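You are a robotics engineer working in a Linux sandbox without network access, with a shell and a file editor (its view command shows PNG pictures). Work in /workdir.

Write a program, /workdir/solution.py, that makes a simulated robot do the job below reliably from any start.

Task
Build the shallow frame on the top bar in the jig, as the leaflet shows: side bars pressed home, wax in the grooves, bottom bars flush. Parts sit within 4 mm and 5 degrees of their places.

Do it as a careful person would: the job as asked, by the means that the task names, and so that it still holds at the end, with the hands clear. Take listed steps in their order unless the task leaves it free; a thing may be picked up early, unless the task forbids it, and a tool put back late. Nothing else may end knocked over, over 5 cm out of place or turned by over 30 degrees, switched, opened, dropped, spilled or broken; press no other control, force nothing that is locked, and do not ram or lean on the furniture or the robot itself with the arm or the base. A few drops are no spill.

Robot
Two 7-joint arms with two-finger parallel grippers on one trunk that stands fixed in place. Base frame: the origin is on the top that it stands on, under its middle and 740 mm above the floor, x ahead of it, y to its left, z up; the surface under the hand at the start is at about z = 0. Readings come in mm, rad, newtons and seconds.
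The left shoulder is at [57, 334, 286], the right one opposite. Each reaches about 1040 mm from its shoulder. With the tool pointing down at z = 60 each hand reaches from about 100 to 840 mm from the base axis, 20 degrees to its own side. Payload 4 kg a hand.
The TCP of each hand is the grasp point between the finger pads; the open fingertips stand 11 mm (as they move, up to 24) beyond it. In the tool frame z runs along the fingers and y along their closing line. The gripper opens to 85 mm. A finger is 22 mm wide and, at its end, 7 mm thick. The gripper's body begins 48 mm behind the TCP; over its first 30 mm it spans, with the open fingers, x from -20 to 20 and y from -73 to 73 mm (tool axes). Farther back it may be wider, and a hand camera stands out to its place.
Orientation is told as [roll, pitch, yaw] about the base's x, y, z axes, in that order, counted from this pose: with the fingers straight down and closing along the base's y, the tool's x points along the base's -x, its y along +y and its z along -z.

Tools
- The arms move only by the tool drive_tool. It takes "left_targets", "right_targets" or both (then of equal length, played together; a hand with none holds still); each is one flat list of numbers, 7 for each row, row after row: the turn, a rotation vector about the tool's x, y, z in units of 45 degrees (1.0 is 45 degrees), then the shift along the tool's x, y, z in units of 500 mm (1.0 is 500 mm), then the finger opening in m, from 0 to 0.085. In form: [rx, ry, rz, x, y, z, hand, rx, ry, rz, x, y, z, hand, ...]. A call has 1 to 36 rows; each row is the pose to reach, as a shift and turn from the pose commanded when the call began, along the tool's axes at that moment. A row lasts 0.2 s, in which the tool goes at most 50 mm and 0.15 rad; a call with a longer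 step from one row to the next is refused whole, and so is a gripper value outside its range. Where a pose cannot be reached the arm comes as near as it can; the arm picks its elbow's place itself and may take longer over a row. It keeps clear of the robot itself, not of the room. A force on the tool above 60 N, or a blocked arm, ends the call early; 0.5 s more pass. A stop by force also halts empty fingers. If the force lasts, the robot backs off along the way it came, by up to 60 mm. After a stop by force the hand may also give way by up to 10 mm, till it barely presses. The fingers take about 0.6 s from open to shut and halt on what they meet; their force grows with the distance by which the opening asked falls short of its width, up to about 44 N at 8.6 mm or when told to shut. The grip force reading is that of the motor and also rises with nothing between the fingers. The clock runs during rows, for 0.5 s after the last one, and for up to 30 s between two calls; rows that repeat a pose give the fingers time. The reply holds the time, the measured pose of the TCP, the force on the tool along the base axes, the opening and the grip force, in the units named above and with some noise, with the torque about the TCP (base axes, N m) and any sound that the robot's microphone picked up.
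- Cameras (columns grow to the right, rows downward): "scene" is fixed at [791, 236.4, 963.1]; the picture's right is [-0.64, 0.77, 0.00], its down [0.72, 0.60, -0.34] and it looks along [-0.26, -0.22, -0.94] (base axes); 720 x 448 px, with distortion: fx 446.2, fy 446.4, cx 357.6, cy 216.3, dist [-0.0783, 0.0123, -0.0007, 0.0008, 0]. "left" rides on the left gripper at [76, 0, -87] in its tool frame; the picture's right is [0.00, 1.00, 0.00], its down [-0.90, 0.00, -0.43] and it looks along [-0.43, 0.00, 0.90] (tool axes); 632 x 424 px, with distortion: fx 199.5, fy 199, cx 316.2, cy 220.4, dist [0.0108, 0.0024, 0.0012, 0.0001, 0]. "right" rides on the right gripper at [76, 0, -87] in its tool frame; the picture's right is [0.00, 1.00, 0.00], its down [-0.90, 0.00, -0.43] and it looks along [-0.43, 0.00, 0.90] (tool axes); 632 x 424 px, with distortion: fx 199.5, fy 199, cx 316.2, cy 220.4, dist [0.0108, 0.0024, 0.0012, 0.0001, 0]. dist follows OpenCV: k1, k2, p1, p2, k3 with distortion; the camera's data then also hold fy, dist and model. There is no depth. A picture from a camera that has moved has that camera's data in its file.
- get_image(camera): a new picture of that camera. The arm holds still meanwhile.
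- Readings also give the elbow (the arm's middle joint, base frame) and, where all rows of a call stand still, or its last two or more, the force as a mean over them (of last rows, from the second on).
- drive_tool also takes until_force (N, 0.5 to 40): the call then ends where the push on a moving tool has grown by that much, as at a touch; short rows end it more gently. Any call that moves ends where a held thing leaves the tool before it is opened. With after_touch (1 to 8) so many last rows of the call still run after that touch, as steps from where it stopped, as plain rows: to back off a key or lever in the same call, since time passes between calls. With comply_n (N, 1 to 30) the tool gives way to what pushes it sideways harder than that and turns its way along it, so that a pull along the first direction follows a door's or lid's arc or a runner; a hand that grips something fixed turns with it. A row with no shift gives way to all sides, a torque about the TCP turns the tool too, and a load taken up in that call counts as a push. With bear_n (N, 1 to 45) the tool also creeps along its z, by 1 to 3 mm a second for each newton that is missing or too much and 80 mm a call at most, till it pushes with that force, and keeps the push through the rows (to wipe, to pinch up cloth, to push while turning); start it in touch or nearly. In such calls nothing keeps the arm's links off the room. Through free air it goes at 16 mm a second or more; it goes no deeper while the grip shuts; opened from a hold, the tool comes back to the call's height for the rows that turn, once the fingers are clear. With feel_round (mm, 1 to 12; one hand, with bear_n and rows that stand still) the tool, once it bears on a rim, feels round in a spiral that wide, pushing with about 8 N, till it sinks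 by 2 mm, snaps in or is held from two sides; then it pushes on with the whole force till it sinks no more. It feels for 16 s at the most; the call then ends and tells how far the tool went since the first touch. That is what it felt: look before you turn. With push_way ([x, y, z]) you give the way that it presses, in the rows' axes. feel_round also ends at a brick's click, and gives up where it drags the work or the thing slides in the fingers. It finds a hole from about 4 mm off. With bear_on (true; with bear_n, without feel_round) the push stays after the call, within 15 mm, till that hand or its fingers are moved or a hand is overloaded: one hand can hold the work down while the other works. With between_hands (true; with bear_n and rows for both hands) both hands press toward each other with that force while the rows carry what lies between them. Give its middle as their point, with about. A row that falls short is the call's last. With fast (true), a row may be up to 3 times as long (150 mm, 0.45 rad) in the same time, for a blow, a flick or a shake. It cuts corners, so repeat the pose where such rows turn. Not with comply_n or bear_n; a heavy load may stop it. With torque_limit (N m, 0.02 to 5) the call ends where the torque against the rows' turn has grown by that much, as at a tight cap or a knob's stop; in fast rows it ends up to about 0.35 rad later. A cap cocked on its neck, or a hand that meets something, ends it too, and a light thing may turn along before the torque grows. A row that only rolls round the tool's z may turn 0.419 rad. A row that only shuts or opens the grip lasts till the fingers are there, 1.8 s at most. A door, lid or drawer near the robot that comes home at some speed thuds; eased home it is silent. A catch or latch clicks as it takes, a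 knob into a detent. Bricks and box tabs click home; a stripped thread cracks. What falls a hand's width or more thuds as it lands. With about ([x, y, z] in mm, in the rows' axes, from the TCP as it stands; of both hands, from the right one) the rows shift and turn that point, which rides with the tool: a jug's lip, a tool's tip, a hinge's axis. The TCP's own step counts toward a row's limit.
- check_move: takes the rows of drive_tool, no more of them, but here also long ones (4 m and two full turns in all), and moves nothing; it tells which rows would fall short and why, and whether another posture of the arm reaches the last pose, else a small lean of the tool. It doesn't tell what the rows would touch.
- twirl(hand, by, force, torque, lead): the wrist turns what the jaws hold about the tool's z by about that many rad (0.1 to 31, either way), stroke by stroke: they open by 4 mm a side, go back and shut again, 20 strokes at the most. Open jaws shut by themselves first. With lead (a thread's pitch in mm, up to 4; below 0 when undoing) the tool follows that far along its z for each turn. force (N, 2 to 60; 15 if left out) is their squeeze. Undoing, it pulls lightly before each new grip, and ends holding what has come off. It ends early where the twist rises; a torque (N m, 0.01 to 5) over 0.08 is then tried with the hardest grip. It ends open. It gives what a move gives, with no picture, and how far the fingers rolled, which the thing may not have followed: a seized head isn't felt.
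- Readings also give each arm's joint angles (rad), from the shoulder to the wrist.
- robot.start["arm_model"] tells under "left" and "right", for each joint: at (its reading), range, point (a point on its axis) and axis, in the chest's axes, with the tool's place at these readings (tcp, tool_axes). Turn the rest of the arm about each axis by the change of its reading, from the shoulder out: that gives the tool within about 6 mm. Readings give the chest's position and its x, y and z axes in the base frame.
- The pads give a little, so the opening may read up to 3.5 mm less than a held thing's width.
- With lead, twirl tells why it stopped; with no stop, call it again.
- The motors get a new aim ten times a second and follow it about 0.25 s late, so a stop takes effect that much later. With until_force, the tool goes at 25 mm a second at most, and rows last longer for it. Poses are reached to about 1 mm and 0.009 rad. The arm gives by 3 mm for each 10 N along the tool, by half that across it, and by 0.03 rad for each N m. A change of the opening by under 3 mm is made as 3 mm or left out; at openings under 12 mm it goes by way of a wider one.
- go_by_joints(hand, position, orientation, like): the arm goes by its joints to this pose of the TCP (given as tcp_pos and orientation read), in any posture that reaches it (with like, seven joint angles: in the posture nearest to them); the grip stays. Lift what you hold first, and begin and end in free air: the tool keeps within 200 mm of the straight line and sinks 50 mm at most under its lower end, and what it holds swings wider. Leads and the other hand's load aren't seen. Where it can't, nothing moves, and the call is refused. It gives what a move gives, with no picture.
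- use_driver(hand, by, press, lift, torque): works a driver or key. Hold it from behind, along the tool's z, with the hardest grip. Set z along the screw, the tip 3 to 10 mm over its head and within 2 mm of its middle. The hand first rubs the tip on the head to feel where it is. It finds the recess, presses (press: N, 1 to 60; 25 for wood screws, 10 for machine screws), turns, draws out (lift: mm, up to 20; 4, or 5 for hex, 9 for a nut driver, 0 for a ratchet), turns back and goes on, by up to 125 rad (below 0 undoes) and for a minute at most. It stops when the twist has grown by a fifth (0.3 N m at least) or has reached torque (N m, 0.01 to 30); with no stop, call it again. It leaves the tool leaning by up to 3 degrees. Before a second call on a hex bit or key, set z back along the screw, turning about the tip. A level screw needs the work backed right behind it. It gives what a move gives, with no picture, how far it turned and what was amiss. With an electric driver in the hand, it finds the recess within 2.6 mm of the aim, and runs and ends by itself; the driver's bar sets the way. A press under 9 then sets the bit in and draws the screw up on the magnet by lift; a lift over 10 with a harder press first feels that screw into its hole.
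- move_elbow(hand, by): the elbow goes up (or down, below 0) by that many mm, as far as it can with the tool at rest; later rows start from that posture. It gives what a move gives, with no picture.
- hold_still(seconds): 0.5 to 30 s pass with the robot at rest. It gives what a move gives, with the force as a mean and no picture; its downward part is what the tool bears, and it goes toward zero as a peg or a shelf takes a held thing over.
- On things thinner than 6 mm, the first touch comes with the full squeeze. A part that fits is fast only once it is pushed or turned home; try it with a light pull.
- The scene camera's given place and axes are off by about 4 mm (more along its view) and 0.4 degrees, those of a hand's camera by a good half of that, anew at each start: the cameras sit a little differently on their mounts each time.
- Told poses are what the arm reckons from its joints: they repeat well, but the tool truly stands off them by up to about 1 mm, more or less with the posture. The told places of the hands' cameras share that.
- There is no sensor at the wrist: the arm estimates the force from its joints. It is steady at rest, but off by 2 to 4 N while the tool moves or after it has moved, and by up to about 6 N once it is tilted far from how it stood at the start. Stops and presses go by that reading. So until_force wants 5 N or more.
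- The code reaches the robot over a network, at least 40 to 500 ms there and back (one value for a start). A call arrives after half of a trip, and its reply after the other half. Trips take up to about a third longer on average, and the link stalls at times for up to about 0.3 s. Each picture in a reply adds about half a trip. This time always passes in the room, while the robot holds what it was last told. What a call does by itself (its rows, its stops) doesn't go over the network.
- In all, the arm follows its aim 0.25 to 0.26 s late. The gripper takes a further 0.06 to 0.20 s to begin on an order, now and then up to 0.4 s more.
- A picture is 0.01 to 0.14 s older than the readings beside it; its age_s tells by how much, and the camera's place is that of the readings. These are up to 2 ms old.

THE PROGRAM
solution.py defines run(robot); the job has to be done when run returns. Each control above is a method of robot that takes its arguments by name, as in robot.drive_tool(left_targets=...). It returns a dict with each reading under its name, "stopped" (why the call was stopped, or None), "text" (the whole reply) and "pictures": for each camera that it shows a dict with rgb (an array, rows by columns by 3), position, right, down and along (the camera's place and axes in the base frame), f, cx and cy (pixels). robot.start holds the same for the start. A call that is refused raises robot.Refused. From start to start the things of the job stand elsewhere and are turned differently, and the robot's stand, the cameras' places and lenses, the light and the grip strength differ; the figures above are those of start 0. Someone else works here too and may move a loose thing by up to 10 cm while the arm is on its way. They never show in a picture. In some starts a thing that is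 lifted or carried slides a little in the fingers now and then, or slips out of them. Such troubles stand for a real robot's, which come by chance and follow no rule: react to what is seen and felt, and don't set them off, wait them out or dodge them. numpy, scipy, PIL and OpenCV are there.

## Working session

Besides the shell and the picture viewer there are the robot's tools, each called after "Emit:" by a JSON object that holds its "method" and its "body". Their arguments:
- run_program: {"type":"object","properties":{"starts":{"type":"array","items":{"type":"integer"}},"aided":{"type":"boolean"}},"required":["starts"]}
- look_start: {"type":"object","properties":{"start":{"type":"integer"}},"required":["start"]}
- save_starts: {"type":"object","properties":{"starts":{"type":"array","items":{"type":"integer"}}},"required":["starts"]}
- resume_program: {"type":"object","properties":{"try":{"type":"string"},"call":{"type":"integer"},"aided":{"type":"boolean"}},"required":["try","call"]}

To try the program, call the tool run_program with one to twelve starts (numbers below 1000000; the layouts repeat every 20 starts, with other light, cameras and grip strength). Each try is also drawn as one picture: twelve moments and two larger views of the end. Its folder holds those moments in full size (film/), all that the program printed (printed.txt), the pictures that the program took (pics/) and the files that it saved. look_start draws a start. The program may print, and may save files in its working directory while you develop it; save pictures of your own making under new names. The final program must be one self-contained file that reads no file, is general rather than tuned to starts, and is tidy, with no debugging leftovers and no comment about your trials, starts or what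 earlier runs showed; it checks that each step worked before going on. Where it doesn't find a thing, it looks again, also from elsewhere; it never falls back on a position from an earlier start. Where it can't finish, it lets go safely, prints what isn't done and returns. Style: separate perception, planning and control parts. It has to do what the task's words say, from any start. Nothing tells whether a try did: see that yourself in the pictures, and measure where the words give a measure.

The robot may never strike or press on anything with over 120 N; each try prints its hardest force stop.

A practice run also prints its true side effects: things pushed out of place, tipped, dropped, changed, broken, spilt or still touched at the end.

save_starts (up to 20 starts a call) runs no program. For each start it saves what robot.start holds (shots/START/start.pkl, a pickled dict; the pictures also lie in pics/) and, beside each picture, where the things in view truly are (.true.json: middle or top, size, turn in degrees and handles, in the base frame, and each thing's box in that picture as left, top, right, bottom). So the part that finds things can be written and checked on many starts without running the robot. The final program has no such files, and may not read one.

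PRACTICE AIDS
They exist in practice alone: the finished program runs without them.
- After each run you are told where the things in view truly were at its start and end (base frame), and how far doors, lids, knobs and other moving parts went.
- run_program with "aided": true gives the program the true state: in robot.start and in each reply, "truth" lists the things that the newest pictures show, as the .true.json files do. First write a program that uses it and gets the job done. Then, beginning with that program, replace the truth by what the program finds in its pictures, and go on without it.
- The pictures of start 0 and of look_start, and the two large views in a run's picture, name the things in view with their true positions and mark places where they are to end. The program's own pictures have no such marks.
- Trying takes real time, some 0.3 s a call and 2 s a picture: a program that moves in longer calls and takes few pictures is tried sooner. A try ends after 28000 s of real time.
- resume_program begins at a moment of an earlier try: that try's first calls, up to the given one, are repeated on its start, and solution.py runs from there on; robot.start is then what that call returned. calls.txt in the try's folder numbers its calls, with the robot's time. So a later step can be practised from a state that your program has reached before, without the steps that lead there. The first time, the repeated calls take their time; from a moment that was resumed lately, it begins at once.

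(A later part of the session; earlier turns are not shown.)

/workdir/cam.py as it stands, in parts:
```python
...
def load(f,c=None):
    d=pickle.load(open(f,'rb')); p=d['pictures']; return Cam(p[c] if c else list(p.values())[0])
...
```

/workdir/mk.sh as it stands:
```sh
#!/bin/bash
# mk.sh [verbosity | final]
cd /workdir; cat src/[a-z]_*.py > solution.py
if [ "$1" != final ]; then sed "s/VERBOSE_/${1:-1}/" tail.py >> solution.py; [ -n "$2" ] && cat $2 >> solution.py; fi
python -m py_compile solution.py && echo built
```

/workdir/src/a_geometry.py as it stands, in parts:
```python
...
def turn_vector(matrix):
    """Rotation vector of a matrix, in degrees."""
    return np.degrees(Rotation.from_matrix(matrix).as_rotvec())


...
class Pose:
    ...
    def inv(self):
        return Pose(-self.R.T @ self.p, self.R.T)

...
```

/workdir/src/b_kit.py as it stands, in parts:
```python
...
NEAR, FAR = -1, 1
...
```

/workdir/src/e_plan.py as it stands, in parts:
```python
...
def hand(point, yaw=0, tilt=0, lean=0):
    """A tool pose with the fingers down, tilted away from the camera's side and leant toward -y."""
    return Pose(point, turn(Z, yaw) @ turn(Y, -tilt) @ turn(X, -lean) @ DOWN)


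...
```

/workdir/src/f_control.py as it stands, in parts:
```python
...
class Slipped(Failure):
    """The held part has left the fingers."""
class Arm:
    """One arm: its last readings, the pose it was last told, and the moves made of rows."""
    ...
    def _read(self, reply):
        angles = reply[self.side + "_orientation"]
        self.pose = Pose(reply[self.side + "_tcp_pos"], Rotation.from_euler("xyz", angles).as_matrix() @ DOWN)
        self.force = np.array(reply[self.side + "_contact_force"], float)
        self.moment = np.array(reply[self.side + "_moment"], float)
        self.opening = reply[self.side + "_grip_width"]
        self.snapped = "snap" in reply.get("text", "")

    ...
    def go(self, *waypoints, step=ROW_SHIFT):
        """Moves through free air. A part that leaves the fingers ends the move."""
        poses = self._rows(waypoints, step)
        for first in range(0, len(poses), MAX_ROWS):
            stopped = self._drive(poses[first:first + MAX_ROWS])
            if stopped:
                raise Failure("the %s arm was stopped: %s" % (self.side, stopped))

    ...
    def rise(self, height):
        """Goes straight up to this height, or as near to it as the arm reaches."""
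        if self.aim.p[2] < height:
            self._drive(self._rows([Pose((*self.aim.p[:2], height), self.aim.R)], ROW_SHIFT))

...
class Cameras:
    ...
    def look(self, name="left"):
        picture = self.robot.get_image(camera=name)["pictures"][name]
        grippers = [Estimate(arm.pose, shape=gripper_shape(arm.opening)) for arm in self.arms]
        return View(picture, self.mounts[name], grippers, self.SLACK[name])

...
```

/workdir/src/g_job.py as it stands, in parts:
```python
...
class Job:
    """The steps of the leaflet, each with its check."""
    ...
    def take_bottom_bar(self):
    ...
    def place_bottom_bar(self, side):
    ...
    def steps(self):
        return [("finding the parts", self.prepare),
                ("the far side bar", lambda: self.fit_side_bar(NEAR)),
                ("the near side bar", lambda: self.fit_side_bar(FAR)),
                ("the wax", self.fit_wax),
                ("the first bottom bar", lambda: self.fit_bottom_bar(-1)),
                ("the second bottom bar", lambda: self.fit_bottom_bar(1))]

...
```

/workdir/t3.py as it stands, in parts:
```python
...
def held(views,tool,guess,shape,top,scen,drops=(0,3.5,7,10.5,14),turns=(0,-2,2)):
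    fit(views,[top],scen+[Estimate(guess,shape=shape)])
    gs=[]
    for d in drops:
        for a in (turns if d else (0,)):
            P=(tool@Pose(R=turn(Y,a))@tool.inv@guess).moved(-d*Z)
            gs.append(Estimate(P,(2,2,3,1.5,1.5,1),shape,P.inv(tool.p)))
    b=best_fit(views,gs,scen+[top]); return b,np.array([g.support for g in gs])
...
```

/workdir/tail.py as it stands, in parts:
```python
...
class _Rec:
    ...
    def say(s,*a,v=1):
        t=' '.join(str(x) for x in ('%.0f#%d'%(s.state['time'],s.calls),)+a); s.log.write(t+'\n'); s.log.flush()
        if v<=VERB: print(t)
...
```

View /workdir/start0/pics/000_scene.png

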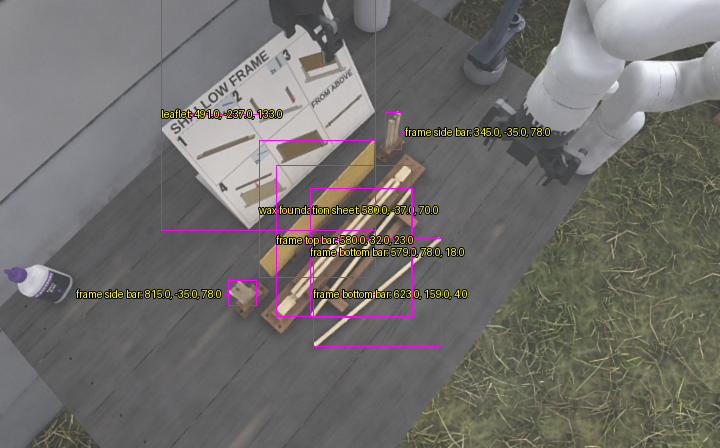

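Emit:
{"method": "run_program", "body": {"starts": [1,20,24,25,26,27,28,31,32,23,34,38], "aided": true}}

```text
start 1: the program ran to its end; ended at 213 s after 142 calls; force stops 0; side effects: none; picture: runs/028_start1/film.png
truly, at the start (base frame, mm): wax foundation sheet middle [580.0, -37.0, 70.0], turned 180.0 degrees; frame bottom bar middle [667.0, 128.0, 16.0], turned 176.0 degrees; frame bottom bar middle [580.0, 77.0, 18.0], turned 180.0 degrees; frame side bar middle [815.0, -35.0, 78.0], turned -90.0 degrees; frame side bar middle [345.0, -35.0, 78.0], turned -90.0 degrees; leaflet middle [521.0, -251.0, 133.0], turned -163.0 degrees; frame top bar middle [580.0, 32.0, 23.0], turned 180.0 degrees
truly, at the end (base frame, mm): wax foundation sheet middle [580.0, 32.0, 88.0], turned 180.0 degrees; frame bottom bar middle [578.0, 26.0, 150.0], turned 180.0 degrees; frame bottom bar middle [578.0, 38.0, 150.0], turned -180.0 degrees; frame side bar middle [406.0, 32.0, 84.0], turned 180.0 degrees; frame side bar middle [753.0, 32.0, 84.0], turned 0.0 degrees; leaflet middle [521.0, -251.0, 133.0], turned -163.0 degrees; frame top bar middle [580.0, 32.0, 23.0], turned 180.0 degrees
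The frame is built.

start 20: the program ran to its end; ended at 170 s after 139 calls; force stops 0; side effects: none; picture: runs/028_start20/film.png
truly, at the start (base frame, mm): wax foundation sheet middle [580.0, -37.0, 70.0], turned 180.0 degrees; frame bottom bar middle [623.0, 159.0, 4.0], turned 170.0 degrees; frame bottom bar middle [579.0, 79.0, 18.0], turned -177.0 degrees; frame side bar middle [815.0, -35.0, 78.0], turned -90.0 degrees; frame side bar middle [345.0, -35.0, 78.0], turned -90.0 degrees; leaflet middle [491.0, -237.0, 133.0], turned 177.0 degrees; frame top bar middle [580.0, 32.0, 23.0], turned 180.0 degrees
truly, at the end (base frame, mm): wax foundation sheet middle [580.0, 32.0, 88.0], turned 180.0 degrees; frame bottom bar middle [581.0, 26.0, 150.0], turned 180.0 degrees; frame bottom bar middle [581.0, 39.0, 150.0], turned 180.0 degrees; frame side bar middle [407.0, 32.0, 84.0], turned 180.0 degrees; frame side bar middle [754.0, 32.0, 84.0], turned 0.0 degrees; leaflet middle [491.0, -237.0, 133.0], turned 177.0 degrees; frame top bar middle [580.0, 32.0, 23.0], turned 180.0 degrees
The frame is built.

start 24: the program ran to its end; ended at 183 s after 141 calls; force stops 0; side effects: none; picture: runs/028_start24/film.png
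truly, at the start (base frame, mm): wax foundation sheet middle [580.0, -37.0, 70.0], turned 180.0 degrees; frame bottom bar middle [533.0, 152.0, 4.0], turned -173.0 degrees; frame bottom bar middle [580.0, 77.0, 18.0], turned 180.0 degrees; frame side bar middle [815.0, -35.0, 78.0], turned -90.0 degrees; frame side bar middle [345.0, -35.0, 78.0], turned -90.0 degrees; leaflet middle [471.0, -268.0, 133.0], turned -169.0 degrees; frame top bar middle [580.0, 32.0, 23.0], turned 180.0 degrees
truly, at the end (base frame, mm): wax foundation sheet middle [579.0, 32.0, 88.0], turned 180.0 degrees; frame bottom bar middle [579.0, 26.0, 150.0], turned 180.0 degrees; frame bottom bar middle [580.0, 38.0, 150.0], turned 180.0 degrees; frame side bar middle [406.0, 32.0, 84.0], turned -180.0 degrees; frame side bar middle [753.0, 32.0, 84.0], turned 1.0 degrees; leaflet middle [471.0, -268.0, 133.0], turned -169.0 degrees; frame top bar middle [580.0, 32.0, 23.0], turned 180.0 degrees
The frame is built.

start 25: the program ran to its end; ended at 205 s after 142 calls; force stops 0; side effects: none; picture: runs/028_start25/film.png
truly, at the start (base frame, mm): wax foundation sheet middle [580.0, -37.0, 70.0], turned 180.0 degrees; frame bottom bar middle [563.0, 165.0, 4.0], turned 177.0 degrees; frame bottom bar middle [580.0, 77.0, 18.0], turned 180.0 degrees; frame side bar middle [815.0, -35.0, 78.0], turned -90.0 degrees; frame side bar middle [345.0, -35.0, 78.0], turned -90.0 degrees; leaflet middle [458.0, -255.0, 133.0], turned -179.0 degrees; frame top bar middle [580.0, 32.0, 23.0], turned 180.0 degrees
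truly, at the end (base frame, mm): wax foundation sheet middle [580.0, 31.0, 88.0], turned -180.0 degrees; frame bottom bar middle [581.0, 26.0, 150.0], turned -180.0 degrees; frame bottom bar middle [581.0, 38.0, 150.0], turned -180.0 degrees; frame side bar middle [407.0, 32.0, 84.0], turned -180.0 degrees; frame side bar middle [754.0, 32.0, 84.0], turned 0.0 degrees; leaflet middle [458.0, -255.0, 133.0], turned -179.0 degrees; frame top bar middle [580.0, 32.0, 23.0], turned -180.0 degrees
The frame is built.

start 26: the program ran to its end; ended at 172 s after 138 calls; force stops 0; side effects: none; picture: runs/028_start26/film.png
truly, at the start (base frame, mm): wax foundation sheet middle [580.0, -37.0, 70.0], turned 180.0 degrees; frame bottom bar middle [656.0, 146.0, 4.0], turned 173.0 degrees; frame bottom bar middle [580.0, 77.0, 18.0], turned 180.0 degrees; frame side bar middle [815.0, -35.0, 78.0], turned -90.0 degrees; frame side bar middle [345.0, -35.0, 78.0], turned -90.0 degrees; frame top bar middle [580.0, 32.0, 23.0], turned 180.0 degrees; leaflet middle [637.0, -254.0, 133.0], turned -166.0 degrees
truly, at the end (base frame, mm): wax foundation sheet middle [580.0, 31.0, 88.0], turned 180.0 degrees; frame bottom bar middle [581.0, 26.0, 150.0], turned 180.0 degrees; frame bottom bar middle [581.0, 38.0, 150.0], turned 180.0 degrees; frame side bar middle [407.0, 32.0, 84.0], turned -180.0 degrees; frame side bar middle [754.0, 32.0, 84.0], turned 0.0 degrees; leaflet middle [637.0, -254.0, 133.0], turned -166.0 degrees; frame top bar middle [580.0, 32.0, 23.0], turned 180.0 degrees
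The frame is built.

start 27: the program ran to its end; ended at 183 s after 145 calls; force stops 0; side effects: none; picture: runs/028_start27/film.png
truly, at the start (base frame, mm): wax foundation sheet middle [580.0, -37.0, 70.0], turned 180.0 degrees; frame bottom bar middle [611.0, 140.0, 4.0], turned 177.0 degrees; frame bottom bar middle [576.0, 84.0, 18.0], turned -179.0 degrees; frame side bar middle [815.0, -35.0, 78.0], turned -90.0 degrees; frame side bar middle [345.0, -35.0, 78.0], turned -90.0 degrees; leaflet middle [682.0, -262.0, 133.0], turned 178.0 degrees; frame top bar middle [580.0, 32.0, 23.0], turned 180.0 degrees
truly, at the end (base frame, mm): wax foundation sheet middle [580.0, 32.0, 88.0], turned 180.0 degrees; frame bottom bar middle [580.0, 26.0, 150.0], turned 180.0 degrees; frame bottom bar middle [580.0, 38.0, 150.0], turned 180.0 degrees; frame side bar middle [406.0, 32.0, 84.0], turned -179.0 degrees; frame side bar middle [753.0, 32.0, 84.0], turned 0.0 degrees; leaflet middle [682.0, -262.0, 133.0], turned 178.0 degrees; frame top bar middle [580.0, 32.0, 23.0], turned 180.0 degrees
The frame is built.

start 28: the program ran to its end; ended at 214 s after 139 calls; force stops 0; side effects: none; picture: runs/028_start28/film.png
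truly, at the start (base frame, mm): wax foundation sheet middle [580.0, -37.0, 70.0], turned 180.0 degrees; frame bottom bar middle [582.0, 150.0, 4.0], turned -177.0 degrees; frame bottom bar middle [580.0, 77.0, 18.0], turned 180.0 degrees; frame side bar middle [815.0, -35.0, 78.0], turned -90.0 degrees; frame side bar middle [345.0, -35.0, 78.0], turned -90.0 degrees; leaflet middle [499.0, -282.0, 133.0], turned -175.0 degrees; frame top bar middle [580.0, 32.0, 23.0], turned 180.0 degrees
truly, at the end (base frame, mm): wax foundation sheet middle [581.0, 32.0, 88.0], turned -180.0 degrees; frame bottom bar middle [581.0, 26.0, 150.0], turned 180.0 degrees; frame bottom bar middle [580.0, 38.0, 150.0], turned 180.0 degrees; frame side bar middle [407.0, 32.0, 84.0], turned 180.0 degrees; frame side bar middle [754.0, 32.0, 84.0], turned 0.0 degrees; leaflet middle [499.0, -282.0, 133.0], turned -175.0 degrees; frame top bar middle [580.0, 32.0, 23.0], turned 180.0 degrees
The frame is built.

start 31: the program ran to its end; ended at 128 s after 79 calls; force stops 0; side effects: none; picture: runs/028_start31/film.png
truly, at the start (base frame, mm): wax foundation sheet middle [580.0, -37.0, 70.0], turned 180.0 degrees; frame bottom bar middle [601.0, 165.0, 4.0], turned 171.0 degrees; frame bottom bar middle [580.0, 77.0, 18.0], turned 180.0 degrees; frame side bar middle [815.0, -35.0, 78.0], turned -90.0 degrees; frame side bar middle [345.0, -35.0, 78.0], turned -90.0 degrees; leaflet middle [570.0, -294.0, 133.0], turned -174.0 degrees; frame top bar middle [580.0, 32.0, 23.0], turned 180.0 degrees
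truly, at the end (base frame, mm): wax foundation sheet middle [580.0, -38.0, 70.0], turned 180.0 degrees; frame bottom bar middle [601.0, 165.0, 4.0], turned 171.0 degrees; frame bottom bar middle [580.0, 77.0, 18.0], turned 180.0 degrees; frame side bar middle [406.0, 32.0, 84.0], turned -179.0 degrees; frame side bar middle [753.0, 32.0, 84.0], turned 0.0 degrees; leaflet middle [570.0, -294.0, 133.0], turned -174.0 degrees; frame top bar middle [580.0, 32.0, 23.0], turned -180.0 degrees
92#53 enter_neck -> False (-1, 0)
127#78 >> stopped in row 4 (left hand): the held thing left the tool; the commanded pose is now the measured one
127#78     drive_tool [578.6, -36.0, 264.5] [-0.1 -0.1  0. ] f [1.3, -2.0, -0.2] m [0.38, 0.05, 0.15] w 0.0 TOUCH [580.0, -38.0, 70.0] y180.0 t3 z[8.0, 132.0]
Not done: the wax, the first bottom bar, the second bottom bar (a part slipped from the fingers).
128#79    landed [([580.0, -38.0, 70.0], 180.0, 3, [8.0, 132.0])]

start 32: the program ran to its end; ended at 214 s after 146 calls; force stops 0; side effects: none; picture: runs/028_start32/film.png
truly, at the start (base frame, mm): wax foundation sheet middle [480.0, -37.0, 70.0], turned 180.0 degrees; frame bottom bar middle [452.0, 164.0, 4.0], turned 171.0 degrees; frame bottom bar middle [480.0, 77.0, 18.0], turned 180.0 degrees; frame side bar middle [715.0, -35.0, 78.0], turned -90.0 degrees; frame side bar middle [245.0, -35.0, 78.0], turned -90.0 degrees; leaflet middle [418.0, -263.0, 133.0], turned 159.0 degrees; frame top bar middle [480.0, 32.0, 23.0], turned 180.0 degrees
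truly, at the end (base frame, mm): wax foundation sheet middle [481.0, 32.0, 88.0], turned -180.0 degrees; frame bottom bar middle [480.0, 26.0, 150.0], turned -180.0 degrees; frame bottom bar middle [481.0, 38.0, 150.0], turned -180.0 degrees; frame side bar middle [307.0, 32.0, 84.0], turned 180.0 degrees; frame side bar middle [654.0, 32.0, 84.0], turned 1.0 degrees; leaflet middle [418.0, -263.0, 133.0], turned 159.0 degrees; frame top bar middle [480.0, 32.0, 23.0], turned -180.0 degrees
87#53 enter_neck -> False (-1, 0)
The frame is built.

start 23: the program ran to its end; ended at 234 s after 154 calls; force stops 0; side effects: none; picture: runs/028_start23/film.png
truly, at the start (base frame, mm): wax foundation sheet middle [580.0, -37.0, 70.0], turned 180.0 degrees; frame bottom bar middle [556.0, 165.0, 12.0], turned 165.0 degrees; frame bottom bar middle [580.0, 77.0, 18.0], turned 180.0 degrees; frame side bar middle [815.0, -35.0, 78.0], turned -90.0 degrees; frame side bar middle [345.0, -35.0, 78.0], turned -90.0 degrees; frame top bar middle [580.0, 32.0, 23.0], turned 180.0 degrees; leaflet middle [611.0, -259.0, 133.0], turned -172.0 degrees
truly, at the end (base frame, mm): wax foundation sheet middle [580.0, 32.0, 88.0], turned 180.0 degrees; frame bottom bar middle [580.0, 26.0, 150.0], turned 180.0 degrees; frame bottom bar middle [581.0, 38.0, 150.0], turned 180.0 degrees; frame side bar middle [407.0, 32.0, 84.0], turned 180.0 degrees; frame side bar middle [754.0, 32.0, 84.0], turned 0.0 degrees; leaflet middle [611.0, -259.0, 133.0], turned -172.0 degrees; frame top bar middle [580.0, 32.0, 23.0], turned 180.0 degrees
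182#116 centre_end ->  (-1, 0)
The frame is built.

start 34: the program ran to its end; ended at 231 s after 172 calls; force stops 0; side effects: none; picture: runs/028_start34/film.png
truly, at the start (base frame, mm): wax foundation sheet middle [480.0, -37.0, 70.0], turned 180.0 degrees; frame bottom bar middle [521.0, 159.0, 4.0], turned 170.0 degrees; frame bottom bar middle [480.0, 74.0, 18.0], turned 180.0 degrees; frame side bar middle [715.0, -35.0, 78.0], turned -90.0 degrees; frame side bar middle [245.0, -35.0, 78.0], turned -90.0 degrees; leaflet middle [506.0, -256.0, 133.0], turned 179.0 degrees; frame top bar middle [480.0, 32.0, 23.0], turned 180.0 degrees
truly, at the end (base frame, mm): wax foundation sheet middle [481.0, 32.0, 88.0], turned 180.0 degrees; frame bottom bar middle [480.0, 26.0, 150.0], turned 180.0 degrees; frame bottom bar middle [480.0, 38.0, 150.0], turned 180.0 degrees; frame side bar middle [307.0, 32.0, 84.0], turned 180.0 degrees; frame side bar middle [654.0, 32.0, 84.0], turned 0.0 degrees; leaflet middle [506.0, -256.0, 133.0], turned 179.0 degrees; frame top bar middle [480.0, 32.0, 23.0], turned 180.0 degrees
184#134 >> heard: thud | stopped in row 2 (left hand): the held thing left the tool; the commanded pose is now the measured one
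184#134     drive_tool [478.8, 37.3, 192.3] [0.2 0.1 0. ] f [-0.6, -1.1, 0.3] m [0.19, -0.1, 0.04] w 0.0 TOUCH [480.0, 26.0, 150.0] y180.0 t0 z[146.0, 154.0]
186#135    landed [([480.0, 26.0, 150.0], 180.0, 0, [146.0, 154.0]), ([469.0, 68.0, 18.0], -179.0, 0, [14.0, 22.0])]
188#139 settle_bottom_bar -> False bottom bar sup 0.56 centre [459.   93.4 179.9] rel [-20.9  60.9 180. ] [0.31, -0.13, 0.1] | [480.0, 26.0, 150.0] y180.0 t0 z[146.0, 154.0]
The frame is built.

start 38: the program ran to its end; ended at 205 s after 146 calls; force stops 0; side effects: none; picture: runs/028_start38/film.png
truly, at the start (base frame, mm): wax foundation sheet middle [530.0, -37.0, 70.0], turned 180.0 degrees; frame bottom bar middle [532.0, 166.0, 4.0], turned 175.0 degrees; frame bottom bar middle [530.0, 77.0, 18.0], turned 180.0 degrees; frame side bar middle [765.0, -35.0, 78.0], turned -90.0 degrees; frame side bar middle [295.0, -35.0, 78.0], turned -90.0 degrees; leaflet middle [475.0, -246.0, 133.0], turned -162.0 degrees; frame top bar middle [530.0, 32.0, 23.0], turned 180.0 degrees
truly, at the end (base frame, mm): wax foundation sheet middle [529.0, 32.0, 88.0], turned -180.0 degrees; frame bottom bar middle [530.0, 26.0, 150.0], turned -180.0 degrees; frame bottom bar middle [530.0, 39.0, 150.0], turned -180.0 degrees; frame side bar middle [356.0, 32.0, 84.0], turned 180.0 degrees; frame side bar middle [703.0, 32.0, 84.0], turned 0.0 degrees; leaflet middle [475.0, -246.0, 133.0], turned -162.0 degrees; frame top bar middle [530.0, 32.0, 23.0], turned -180.0 degrees
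158#111 centre_end ->  (1, 0)
The frame is built.
```

```bash
cd /workdir && cat x_check.py | head -60; cat runs/027_start0/printed.txt | tail -40; cat kin.py | head -50; python - <<'E'
import json,numpy as np,cv2
d=json.load(open('start0/pics/000_scene.json'));print(d.keys())
R=np.array([d['right'],d['down'],d['along']]).T;p=np.array(d['position'])
K=np.array([[d['f'],0,d['cx']],[0,d['fy'],d['cy']],[0,0,1]])
for px in [(598,180),(380,446),(0,140),(215,446)]:
    xy=cv2.undistortPoints(np.array([[px]],float),K,np.array(d['dist']))[0,0];r=R@[*xy,1];print(px,(p-r*p[2]/r[2]).round())
E
```

```text
def run(robot):

    for rows in ([0,0,0,0,0,-0.1,0.05],[0,0,0,-1.5,0,0,0.05,0,0,0,0,0,0,0.05],[0,0,0,0.7,-0.2,0.2,0.05]):
        d=robot.check_move(left_targets=rows); print({k:v for k,v in d.items()})
{'stopped': None, 'text': 'every row is in reach', 'every row is in reach': '', 'truth': [{'name': 'wax foundation sheet', 'centre': [580.0, -37.0, 70.0], 'size': [343.0, 2.0, 124.0], 'yaw': 180.0, 'tilt': 1, 'foot_top_z': [8.0, 132.0]}, {'name': 'frame bottom bar', 'centre': [623.0, 159.0, 4.0], 'size': [356.0, 8.0, 8.0], 'yaw': 170.0, 'tilt': 0, 'foot_top_z': [0.0, 8.0]}, {'name': 'frame bottom bar', 'centre': [579.0, 78.0, 18.0], 'size': [356.0, 8.0, 8.0], 'yaw': -177.0, 'tilt': 0, 'foot_top_z': [14.0, 22.0]}, {'name': 'frame side bar', 'centre': [815.0, -35.0, 78.0], 'size': [9.0, 34.0, 140.0], 'yaw': -90.0, 'tilt': 0, 'foot_top_z': [8.0, 148.0]}, {'name': 'frame side bar', 'centre': [345.0, -35.0, 78.0], 'size': [9.0, 34.0, 140.0], 'yaw': -90.0, 'tilt': 0, 'foot_top_z': [8.0, 148.0]}, {'name': 'leaflet', 'centre': [491.0, -237.0, 133.0], 'size': [420.0, 193.0, 265.0], 'yaw': 177.0, 'tilt': 0, 'foot_top_z': [0.0, 265.0]}, {'name': 'frame top bar', 'centre': [580.0, 32.0, 23.0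], 'size': [432.0, 22.0, 18.0], 'yaw': 180.0, 'tilt': 0, 'foot_top_z': [14.0, 32.0]}], 'pictures': {}}
{'stopped': None, 'text': 'left hand would fall short: row 1, 2 (row 1: joint 6 at its end (1 is at the shoulder); short by 474.0 mm and 0.0 rad; another posture of the arm reaches the last pose)', 'left hand would fall short': 'row 1, 2 (row 1: joint 6 at its end (1 is at the shoulder); short by 474.0 mm and 0.0 rad; another posture of the arm reaches the last pose)', 'truth': [{'name': 'wax foundation sheet', 'centre': [580.0, -37.0, 70.0], 'size': [343.0, 2.0, 124.0], 'yaw': 180.0, 'tilt': 1, 'foot_top_z': [8.0, 132.0]}, {'name': 'frame bottom bar', 'centre': [623.0, 159.0, 4.0], 'size': [356.0, 8.0, 8.0], 'yaw': 170.0, 'tilt': 0, 'foot_top_z': [0.0, 8.0]}, {'name': 'frame bottom bar', 'centre': [579.0, 78.0, 18.0], 'size': [356.0, 8.0, 8.0], 'yaw': -177.0, 'tilt': 0, 'foot_top_z': [14.0, 22.0]}, {'name': 'frame side bar', 'centre': [815.0, -35.0, 78.0], 'size': [9.0, 34.0, 140.0], 'yaw': -90.0, 'tilt': 0, 'foot_top_z': [8.0, 148.0]}, {'name': 'frame side bar', 'centre': [345.0, -35.0, 78.0], 'size': [9.0, 34.0, 140.0], 'yaw': -90.0, 'tilt': 0, 'foot_top_z': [8.0, 148.0]}, {'name': 'leaflet', 'centre': [491.0, -237.0, 133.0], 'size': [420.0, 193.0, 265.0], 'yaw': 177.0, 'tilt': 0, 'foot_top_z': [0.0, 265.0]}, {'name': 'frame top bar', 'centre': [580.0, 32.0, 23.0], 'size': [432.0, 22.0, 18.0], 'yaw': 180.0, 'tilt': 0, 'foot_top_z': [14.0, 32.0]}], 'pictures': {}}
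{'stopped': None, 'text': 'every row is in reach', 'every row is in reach': '', 'truth': [{'name': 'wax foundation sheet', 'centre': [580.0, -37.0, 70.0], 'size': [343.0, 2.0, 124.0], 'yaw': 180.0, 'tilt': 1, 'foot_top_z': [8.0, 132.0]}, {'name': 'frame bottom bar', 'centre': [623.0, 159.0, 4.0], 'size': [356.0, 8.0, 8.0], 'yaw': 170.0, 'tilt': 0, 'foot_top_z': [0.0, 8.0]}, {'name': 'frame bottom bar', 'centre': [579.0, 78.0, 18.0], 'size': [356.0, 8.0, 8.0], 'yaw': -177.0, 'tilt': 0, 'foot_top_z': [14.0, 22.0]}, {'name': 'frame side bar', 'centre': [815.0, -35.0, 78.0], 'size': [9.0, 34.0, 140.0], 'yaw': -90.0, 'tilt': 0, 'foot_top_z': [8.0, 148.0]}, {'name': 'frame side bar', 'centre': [345.0, -35.0, 78.0], 'size': [9.0, 34.0, 140.0], 'yaw': -90.0, 'tilt': 0, 'foot_top_z': [8.0, 148.0]}, {'name': 'leaflet', 'centre': [491.0, -237.0, 133.0], 'size': [420.0, 193.0, 265.0], 'yaw': 177.0, 'tilt': 0, 'foot_top_z': [0.0, 265.0]}, {'name': 'frame top bar', 'centre': [580.0, 32.0, 23.0], 'size': [432.0, 22.0, 18.0], 'yaw': 180.0, 'tilt': 0, 'foot_top_z': [14.0, 32.0]}], 'pictures': {}}
import numpy as np, pickle
from scipy.spatial.transform import Rotation as Rot
from lib0 import *
def rotm(a,t):
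    K=np.array([[0,-a[2],a[1]],[a[2],0,-a[0]],[-a[1],a[0],0]])
    return np.eye(3)+np.sin(t)*K+(1-np.cos(t))*K@K
class Kin:
    def __init__(s,start,hand):
        m=start['arm_model'][hand]; c=np.array(start['chest position'])
        s.q0=np.array(m['at']); s.lim=np.array(m['range']); s.pt=np.array(m['point'])+c; s.ax=np.array(m['axis'],float)
        s.ax/=np.linalg.norm(s.ax,axis=1)[:,None]
        s.tcp=np.array(m['tcp'])+c; s.R=np.array(m['tool_axes']).T
        s.R=Rot.from_matrix(s.R).as_matrix()
    def fk(s,q):
        R=np.eye(3); t=np.zeros(3); P=[];A=[]
        for i in range(7):
            p=R@s.pt[i]+t; a=R@s.ax[i]; P.append(p);A.append(a)
            Q=rotm(a,q[i]-s.q0[i]); R=Q@R; t=Q@(t-p)+p
        return R@s.tcp+t,R@s.R,np.array(P),np.array(A)
if __name__=='__main__':
    d=pickle.load(open('shots/0/start.pkl','rb'))
    np.set_printoptions(precision=2,suppress=True)
    for h in ['left','right']:
        k=Kin(d,h); p,R,P,A=k.fk(np.zeros(7)); print(p,R,P,A,sep='\n')

def ik(k,p,R,q,wq=None,it=200):
    q=np.array(q,float)
    for i in range(it):
        P,Rm,pts,A=k.fk(q)
        e=np.r_[p-P,300*Rot.from_matrix(R@Rm.T).as_rotvec()]
        if np.linalg.norm(e)<0.05: break
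        J=np.vstack([np.cross(A,P-pts).T,300*A.T])
        dq=J.T@np.linalg.solve(J@J.T+100*np.eye(6),e); dq*=min(1,0.2/np.abs(dq).max())
        q=np.clip(q+dq,k.lim[:,0],k.lim[:,1])
    return q,np.linalg.norm(e),pts

def sweep(k,p,R,q0):
    out=[]
    lim=k.lim.copy(); k.lim=k.lim*0+np.array([-9,9])
    q,e,pts=ik(k,p,R,q0)
    for sgn in (1,-1):
        qq=q.copy(); prev=None
        for i in range(60):
            P,Rm,pts,A=k.fk(qq); J=np.vstack([np.cross(A,P-pts).T,300*A.T]); n=np.linalg.svd(J)[2][-1]
            if prev is None: n*=sgn*np.sign(n[2])
            elif n@prev<0: n=-n
            prev=n; qq,e,pts=ik(k,p,R,qq+0.1*n); out.append((sgn*(i+1),qq.copy(),pts[3].copy(),e))
    k.lim=lim
    return sorted(out,key=lambda t:t[0])
dict_keys(['position', 'right', 'down', 'along', 'f', 'cx', 'cy', 'fy', 'dist', 'model', 'age_s'])
(598, 180) [ 79. 398.   0.]
(380, 446) [865. 356.   0.]
(0, 140) [ 960. -832.   -0.]
(215, 446) [1078.  107.    0.]
```

```bash
cd /workdir && cat > x_drop.py <<'E'

# ---- dev: deliberate drops
import zlib as _zl
DROP={'plan':None}
_drv=Arm._drive
def _drive(s,poses,**o):
    j=REC.job; P=DROP['plan']
    if s.side=='left' and j.held is not None and P and not o:
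        if DROP.get('part') is not j.held or DROP.get('from') is not j.taken_from:
            DROP['part']=j.held; DROP['from']=j.taken_from; DROP['dist']=0
        key=[k for k in P if {'s1':j.scene.side_bars[NEAR],'s2':j.scene.side_bars[FAR],'w':j.scene.wax}.get(k,j.held if k[0]=='b' and j.held.name=='bottom bar' else None) is j.held]
        if key:
            prev=s.aim
            for i,p in enumerate(poses):
                DROP['dist']+=np.linalg.norm(p.p-prev.p); prev=p
                if DROP['dist']>P[key[0]]:
                    del P[key[0]]
                    rows=[]; seq=(list(poses)+[poses[-1]]*3)[:i+3]
                    for k,pose in enumerate(seq):
                        st=s.aim.inv@pose; rows+=[*(turn_vector(st.R)/45),*(st.p/500),(s.gap if k<=i else s.opening+7)/1000]
                    s._read(s.robot.drive_tool(left_targets=[float(v) for v in rows])); s.aim=seq[-1]
                    REC.say('DROP',key[0],'%.0f'%DROP['dist'],j.scene.kit.inv((p@j.in_hand).p),v=0); REC.slip=j.held.name.split()[0]
                    _drv(s,[s.aim]*5)
                    raise Slipped('a part slipped from the fingers')
    return _drv(s,poses,**o)
Arm._drive=_drive
LEN={'s1':660,'s2':790,'w':360,'b1':320,'b2':320}
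def _plan(robot,kinds):
    r=np.random.default_rng(_zl.crc32(np.asarray(robot.start['pictures']['scene']['rgb']).tobytes()))
    ks=kinds[r.integers(len(kinds))]
    DROP['plan']={k:r.uniform(25,LEN[k]) for k in ks.split()}
E
cat > x_collect.py <<'E'
ST=(hand((-170,40,330)),hand((60,60,300)),hand((-40,170,330),yaw=-90),hand((-20,-60,330)),hand((100,-40,280),tilt=15))
def run(robot):
    global REC; _plan(robot,KINDS); REC=_Rec(robot); job=Job(REC)
    def pb(side):
        job.take_bottom_bar(); job.place_bottom_bar(side)
    try:
        for n,f in job.steps()[:4]: f()
        if any(k[0]=='b' for k in DROP['plan']): pb(-1)
        print('no drop'); return
    except Slipped: pass
    lost=job.held; job.held=None; sc=job.scene; REC.tag='lost'
    job.arm.gap=0; job.arm.rise(330)
    for st in ST:
        job.arm.go(sc.kit@st); job.cameras.look()
    job.cameras.look('right')
    _pk.dump(dict(kit=(sc.kit.p,sc.kit.R),frame=(sc.frame.p,sc.frame.R),built=sc.built,loose=[(p.name,p.pose.p,p.pose.R,p is lost) for p in sc.loose],mounts={k:(m.pose.p,m.pose.R) for k,m in job.cameras.mounts.items()}),open('state.pk','wb'))
E
(cat x_drop.py; echo "KINDS=['s1','s2']"; cat x_collect.py) > x_tmp.py; ./mk.sh 0 x_tmp.py
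```

```text
built
```

Emit:
{"method": "run_program", "body": {"starts": [100,101,102,103,104,105,106,107,112,109,114,118], "aided": true}}

```text
start 100: the program ran to its end; ended at 55 s after 35 calls; force stops 0; side effects: none; picture: runs/029_start100/film.png
truly, at the start (base frame, mm): wax foundation sheet middle [580.0, -37.0, 70.0], turned 180.0 degrees; frame bottom bar middle [623.0, 159.0, 4.0], turned 170.0 degrees; frame bottom bar middle [579.0, 79.0, 18.0], turned -177.0 degrees; frame side bar middle [815.0, -35.0, 78.0], turned -90.0 degrees; frame side bar middle [345.0, -35.0, 78.0], turned -90.0 degrees; leaflet middle [491.0, -237.0, 133.0], turned 177.0 degrees; frame top bar middle [580.0, 32.0, 23.0], turned 180.0 degrees
truly, at the end (base frame, mm): wax foundation sheet middle [580.0, -38.0, 70.0], turned -180.0 degrees; frame bottom bar middle [623.0, 159.0, 4.0], turned 170.0 degrees; frame bottom bar middle [579.0, 105.0, 18.0], turned 172.0 degrees; frame side bar middle [815.0, -35.0, 78.0], turned -90.0 degrees; frame side bar middle [540.0, 44.0, 36.0], turned -90.0 degrees; leaflet middle [491.0, -237.0, 133.0], turned 177.0 degrees; frame top bar middle [580.0, 32.0, 23.0], turned -180.0 degrees
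40#22 DROP s1 305 [-98.8  24.   86. ]
42#23    landed [([815.0, -35.0, 78.0], -90.0, 0, [8.0, 148.0]), ([540.0, 44.0, 36.0], -90.0, 70, [4.0, 68.0])]

start 101: the program ran to its end; ended at 86 s after 61 calls; force stops 0; side effects: none; picture: runs/029_start101/film.png
truly, at the start (base frame, mm): wax foundation sheet middle [580.0, -37.0, 70.0], turned 180.0 degrees; frame bottom bar middle [667.0, 128.0, 16.0], turned 176.0 degrees; frame bottom bar middle [580.0, 77.0, 18.0], turned 180.0 degrees; frame side bar middle [815.0, -35.0, 78.0], turned -90.0 degrees; frame side bar middle [345.0, -35.0, 78.0], turned -90.0 degrees; leaflet middle [521.0, -251.0, 133.0], turned -163.0 degrees; frame top bar middle [580.0, 32.0, 23.0], turned 180.0 degrees
truly, at the end (base frame, mm): wax foundation sheet middle [580.0, -37.0, 70.0], turned 180.0 degrees; frame bottom bar middle [667.0, 128.0, 16.0], turned 176.0 degrees; frame bottom bar middle [580.0, 77.0, 18.0], turned 180.0 degrees; frame side bar middle [457.0, 145.0, 14.0], turned 83.0 degrees; frame side bar middle [753.0, 32.0, 84.0], turned 0.0 degrees; leaflet middle [521.0, -251.0, 133.0], turned -163.0 degrees; frame top bar middle [580.0, 32.0, 23.0], turned 180.0 degrees
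71#48 >> heard: thud
71#48 DROP s2 448 [-29.3  11.1 189.9]
73#49    landed [([457.0, 145.0, 14.0], 83.0, 95, [-1.0, 30.0]), ([753.0, 32.0, 84.0], 0.0, 0, [15.0, 154.0])]

start 102: the program ran to its end; ended at 57 s after 36 calls; force stops 0; side effects: sf side1 is still touched; picture: runs/029_start102/film.png
truly, at the start (base frame, mm): wax foundation sheet middle [580.0, -37.0, 70.0], turned 180.0 degrees; frame bottom bar middle [534.0, 153.0, 14.0], turned -165.0 degrees; frame bottom bar middle [582.0, 68.0, 18.0], turned 179.0 degrees; frame side bar middle [815.0, -35.0, 78.0], turned -90.0 degrees; frame side bar middle [345.0, -35.0, 78.0], turned -90.0 degrees; leaflet middle [704.0, -274.0, 133.0], turned -160.0 degrees; frame top bar middle [580.0, 32.0, 23.0], turned 180.0 degrees
truly, at the end (base frame, mm): wax foundation sheet middle [580.0, -37.0, 70.0], turned 180.0 degrees; frame bottom bar middle [534.0, 153.0, 14.0], turned -165.0 degrees; frame bottom bar middle [582.0, 68.0, 18.0], turned 178.0 degrees; frame side bar middle [815.0, -35.0, 78.0], turned -90.0 degrees; frame side bar middle [670.0, -6.0, 206.0], turned 1.0 degrees; frame top bar middle [580.0, 32.0, 23.0], turned 180.0 degrees; leaflet middle [704.0, -274.0, 133.0], turned -160.0 degrees
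42#23 DROP s1 612 [173.5  24.   52. ]
43#24    landed [([815.0, -35.0, 78.0], -90.0, 0, [8.0, 148.0]), ([756.0, 58.0, 87.0], 1.0, 2, [16.0, 157.0])]

start 103: the program ran to its end; ended at 125 s after 83 calls; force stops 0; side effects: none; picture: runs/029_start103/film.png
truly, at the start (base frame, mm): wax foundation sheet middle [580.0, -37.0, 70.0], turned 180.0 degrees; frame bottom bar middle [556.0, 165.0, 12.0], turned 165.0 degrees; frame bottom bar middle [580.0, 77.0, 18.0], turned 180.0 degrees; frame side bar middle [815.0, -35.0, 78.0], turned -90.0 degrees; frame side bar middle [345.0, -35.0, 78.0], turned -90.0 degrees; leaflet middle [611.0, -259.0, 133.0], turned -172.0 degrees; frame top bar middle [580.0, 32.0, 23.0], turned 180.0 degrees
truly, at the end (base frame, mm): wax foundation sheet middle [580.0, 32.0, 88.0], turned -180.0 degrees; frame bottom bar middle [556.0, 165.0, 12.0], turned 165.0 degrees; frame bottom bar middle [580.0, 77.0, 18.0], turned 180.0 degrees; frame side bar middle [407.0, 32.0, 84.0], turned -179.0 degrees; frame side bar middle [754.0, 32.0, 84.0], turned 0.0 degrees; leaflet middle [611.0, -259.0, 133.0], turned -172.0 degrees; frame top bar middle [580.0, 32.0, 23.0], turned -180.0 degrees
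no drop

start 104: the program ran to its end; ended at 88 s after 62 calls; force stops 0; side effects: none; picture: runs/029_start104/film.png
truly, at the start (base frame, mm): wax foundation sheet middle [580.0, -37.0, 70.0], turned 180.0 degrees; frame bottom bar middle [533.0, 152.0, 4.0], turned -173.0 degrees; frame bottom bar middle [580.0, 77.0, 18.0], turned 180.0 degrees; frame side bar middle [815.0, -35.0, 78.0], turned -90.0 degrees; frame side bar middle [345.0, -35.0, 78.0], turned -90.0 degrees; leaflet middle [471.0, -268.0, 133.0], turned -169.0 degrees; frame top bar middle [580.0, 32.0, 23.0], turned 180.0 degrees
truly, at the end (base frame, mm): wax foundation sheet middle [580.0, -38.0, 70.0], turned 180.0 degrees; frame bottom bar middle [533.0, 152.0, 4.0], turned -173.0 degrees; frame bottom bar middle [580.0, 77.0, 18.0], turned 180.0 degrees; frame side bar middle [680.0, -5.0, 16.0], turned 87.0 degrees; frame side bar middle [754.0, 32.0, 84.0], turned 0.0 degrees; leaflet middle [471.0, -268.0, 133.0], turned -169.0 degrees; frame top bar middle [580.0, 32.0, 23.0], turned -180.0 degrees
72#49 >> heard: thud
72#49 DROP s2 418 [  0.5   7.4 191.6]
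74#50    landed [([680.0, -5.0, 16.0], 87.0, 91, [-2.0, 33.0]), ([754.0, 32.0, 84.0], 0.0, 0, [15.0, 154.0])]

start 105: the program ran to its end; ended at 62 s after 35 calls; force stops 0; side effects: none; picture: runs/029_start105/film.png
truly, at the start (base frame, mm): wax foundation sheet middle [580.0, -37.0, 70.0], turned 180.0 degrees; frame bottom bar middle [563.0, 165.0, 4.0], turned 177.0 degrees; frame bottom bar middle [580.0, 77.0, 18.0], turned 180.0 degrees; frame side bar middle [815.0, -35.0, 78.0], turned -90.0 degrees; frame side bar middle [345.0, -35.0, 78.0], turned -90.0 degrees; leaflet middle [458.0, -255.0, 133.0], turned -179.0 degrees; frame top bar middle [580.0, 32.0, 23.0], turned 180.0 degrees
truly, at the end (base frame, mm): wax foundation sheet middle [580.0, -37.0, 70.0], turned 180.0 degrees; frame bottom bar middle [563.0, 165.0, 4.0], turned 177.0 degrees; frame bottom bar middle [580.0, 78.0, 18.0], turned -180.0 degrees; frame side bar middle [815.0, -35.0, 78.0], turned -90.0 degrees; frame side bar middle [707.0, 68.0, 30.0], turned -90.0 degrees; leaflet middle [458.0, -255.0, 133.0], turned -179.0 degrees; frame top bar middle [580.0, 32.0, 23.0], turned 180.0 degrees
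44#22 DROP s1 421 [16.4 24.  86. ]
46#23    landed [([815.0, -35.0, 78.0], -90.0, 0, [8.0, 148.0]), ([707.0, 68.0, 30.0], -90.0, 79, [10.0, 50.0])]

start 106: the program ran to its end; ended at 101 s after 62 calls; force stops 0; side effects: none; picture: runs/029_start106/film.png
truly, at the start (base frame, mm): wax foundation sheet middle [580.0, -37.0, 70.0], turned 180.0 degrees; frame bottom bar middle [656.0, 146.0, 4.0], turned 173.0 degrees; frame bottom bar middle [580.0, 77.0, 18.0], turned 180.0 degrees; frame side bar middle [815.0, -35.0, 78.0], turned -90.0 degrees; frame side bar middle [345.0, -35.0, 78.0], turned -90.0 degrees; leaflet middle [637.0, -254.0, 133.0], turned -166.0 degrees; frame top bar middle [580.0, 32.0, 23.0], turned 180.0 degrees
truly, at the end (base frame, mm): wax foundation sheet middle [580.0, -37.0, 70.0], turned 180.0 degrees; frame bottom bar middle [656.0, 146.0, 4.0], turned 173.0 degrees; frame bottom bar middle [580.0, 85.0, 18.0], turned 173.0 degrees; frame side bar middle [411.0, 189.0, 5.0], turned -48.0 degrees; frame side bar middle [753.0, 32.0, 84.0], turned 0.0 degrees; frame top bar middle [580.0, 32.0, 23.0], turned 180.0 degrees; leaflet middle [637.0, -254.0, 133.0], turned -166.0 degrees
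80#49 >> heard: thud
80#49 DROP s2 620 [-160.2   24.   122.7]
82#50    landed [([411.0, 189.0, 5.0], -48.0, 90, [0.0, 9.0]), ([753.0, 32.0, 84.0], 0.0, 0, [15.0, 154.0])]

start 107: the program ran to its end; ended at 58 s after 35 calls; force stops 0; side effects: none; picture: runs/029_start107/film.png
truly, at the start (base frame, mm): wax foundation sheet middle [580.0, -37.0, 70.0], turned 180.0 degrees; frame bottom bar middle [611.0, 141.0, 4.0], turned 177.0 degrees; frame bottom bar middle [576.0, 84.0, 18.0], turned -179.0 degrees; frame side bar middle [815.0, -35.0, 78.0], turned -90.0 degrees; frame side bar middle [345.0, -35.0, 78.0], turned -90.0 degrees; leaflet middle [682.0, -262.0, 133.0], turned 178.0 degrees; frame top bar middle [580.0, 32.0, 23.0], turned 180.0 degrees
truly, at the end (base frame, mm): wax foundation sheet middle [580.0, -37.0, 70.0], turned 180.0 degrees; frame bottom bar middle [611.0, 140.0, 4.0], turned 177.0 degrees; frame bottom bar middle [576.0, 84.0, 18.0], turned -179.0 degrees; frame side bar middle [815.0, -35.0, 78.0], turned -90.0 degrees; frame side bar middle [532.0, 111.0, 21.0], turned -89.0 degrees; frame top bar middle [580.0, 32.0, 23.0], turned -180.0 degrees; leaflet middle [682.0, -262.0, 133.0], turned 178.0 degrees
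40#22 DROP s1 263 [-140.7   24.    86. ]
42#23    landed [([815.0, -35.0, 78.0], -90.0, 0, [8.0, 148.0]), ([532.0, 111.0, 21.0], -89.0, 97, [4.0, 38.0])]

start 112: the program ran to its end; ended at 90 s after 60 calls; force stops 0; side effects: none; picture: runs/029_start112/film.png
truly, at the start (base frame, mm): wax foundation sheet middle [480.0, -37.0, 70.0], turned 180.0 degrees; frame bottom bar middle [452.0, 164.0, 4.0], turned 171.0 degrees; frame bottom bar middle [480.0, 77.0, 18.0], turned 180.0 degrees; frame side bar middle [715.0, -35.0, 78.0], turned -90.0 degrees; frame side bar middle [245.0, -35.0, 78.0], turned -90.0 degrees; leaflet middle [418.0, -263.0, 133.0], turned 159.0 degrees; frame top bar middle [480.0, 32.0, 23.0], turned 180.0 degrees
truly, at the end (base frame, mm): wax foundation sheet middle [480.0, -37.0, 70.0], turned 180.0 degrees; frame bottom bar middle [452.0, 164.0, 4.0], turned 171.0 degrees; frame bottom bar middle [480.0, 80.0, 18.0], turned 178.0 degrees; frame side bar middle [328.0, 189.0, 22.0], turned 174.0 degrees; frame side bar middle [653.0, 32.0, 84.0], turned 1.0 degrees; leaflet middle [418.0, -263.0, 133.0], turned 159.0 degrees; frame top bar middle [480.0, 32.0, 23.0], turned 180.0 degrees
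72#47 >> heard: thud
72#47 DROP s2 586 [-146.8   24.   153.3]
74#48    landed [([328.0, 189.0, 22.0], 174.0, 90, [5.0, 39.0]), ([653.0, 32.0, 84.0], 1.0, 0, [15.0, 154.0])]

start 109: the program ran to its end; ended at 105 s after 59 calls; force stops 0; side effects: none; picture: runs/029_start109/film.png
truly, at the start (base frame, mm): wax foundation sheet middle [580.0, -37.0, 70.0], turned 180.0 degrees; frame bottom bar middle [606.0, 155.0, 12.0], turned -168.0 degrees; frame bottom bar middle [580.0, 77.0, 18.0], turned 180.0 degrees; frame side bar middle [815.0, -35.0, 78.0], turned -90.0 degrees; frame side bar middle [345.0, -35.0, 78.0], turned -90.0 degrees; frame top bar middle [580.0, 32.0, 23.0], turned 180.0 degrees; leaflet middle [524.0, -262.0, 133.0], turned -172.0 degrees
truly, at the end (base frame, mm): wax foundation sheet middle [580.0, -38.0, 70.0], turned 180.0 degrees; frame bottom bar middle [606.0, 155.0, 12.0], turned -168.0 degrees; frame bottom bar middle [580.0, 77.0, 18.0], turned 180.0 degrees; frame side bar middle [620.0, -5.0, 90.0], turned -90.0 degrees; frame side bar middle [753.0, 32.0, 84.0], turned 0.0 degrees; leaflet middle [524.0, -262.0, 133.0], turned -172.0 degrees; frame top bar middle [580.0, 32.0, 23.0], turned -180.0 degrees
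85#46 >> heard: thud
85#46 DROP s2 315 [ 98.8 -16.8 195. ]
87#47    landed [([620.0, -5.0, 90.0], -90.0, 35, [29.0, 151.0]), ([753.0, 32.0, 84.0], 0.0, 0, [15.0, 154.0])]

start 114: the program ran to its end; ended at 84 s after 62 calls; force stops 0; side effects: none; picture: runs/029_start114/film.png
truly, at the start (base frame, mm): wax foundation sheet middle [480.0, -37.0, 70.0], turned 180.0 degrees; frame bottom bar middle [521.0, 159.0, 4.0], turned 170.0 degrees; frame bottom bar middle [480.0, 74.0, 18.0], turned 180.0 degrees; frame side bar middle [715.0, -35.0, 78.0], turned -90.0 degrees; frame side bar middle [245.0, -35.0, 78.0], turned -90.0 degrees; leaflet middle [506.0, -256.0, 133.0], turned 179.0 degrees; frame top bar middle [480.0, 32.0, 23.0], turned 180.0 degrees
truly, at the end (base frame, mm): wax foundation sheet middle [480.0, -37.0, 70.0], turned 180.0 degrees; frame bottom bar middle [521.0, 159.0, 4.0], turned 170.0 degrees; frame bottom bar middle [480.0, 74.0, 18.0], turned 180.0 degrees; frame side bar middle [387.0, 127.0, 21.0], turned 90.0 degrees; frame side bar middle [654.0, 32.0, 84.0], turned 0.0 degrees; leaflet middle [506.0, -256.0, 133.0], turned 179.0 degrees; frame top bar middle [480.0, 32.0, 23.0], turned 180.0 degrees
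68#49 >> heard: thud
68#49 DROP s2 478 [-59.1  14.8 188.2]
70#50    landed [([387.0, 127.0, 21.0], 90.0, 96, [8.0, 34.0]), ([654.0, 32.0, 84.0], 0.0, 0, [15.0, 154.0])]

start 118: the program ran to its end; ended at 124 s after 63 calls; force stops 0; side effects: none; picture: runs/029_start118/film.png
truly, at the start (base frame, mm): wax foundation sheet middle [530.0, -37.0, 70.0], turned 180.0 degrees; frame bottom bar middle [532.0, 165.0, 4.0], turned 175.0 degrees; frame bottom bar middle [530.0, 77.0, 18.0], turned 180.0 degrees; frame side bar middle [765.0, -35.0, 78.0], turned -90.0 degrees; frame side bar middle [295.0, -35.0, 78.0], turned -90.0 degrees; leaflet middle [475.0, -246.0, 133.0], turned -162.0 degrees; frame top bar middle [530.0, 32.0, 23.0], turned 180.0 degrees
truly, at the end (base frame, mm): wax foundation sheet middle [530.0, -37.0, 70.0], turned 180.0 degrees; frame bottom bar middle [532.0, 165.0, 4.0], turned 175.0 degrees; frame bottom bar middle [530.0, 76.0, 18.0], turned 180.0 degrees; frame side bar middle [404.0, 160.0, 15.0], turned 91.0 degrees; frame side bar middle [703.0, 32.0, 84.0], turned 0.0 degrees; leaflet middle [475.0, -246.0, 133.0], turned -162.0 degrees; frame top bar middle [530.0, 32.0, 23.0], turned 180.0 degrees
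99#50 >> heard: thud
99#50 DROP s2 587 [-146.8   24.   153.3]
101#51    landed [([404.0, 160.0, 15.0], 91.0, 96, [3.0, 28.0]), ([703.0, 32.0, 84.0], 0.0, 0, [15.0, 154.0])]
```

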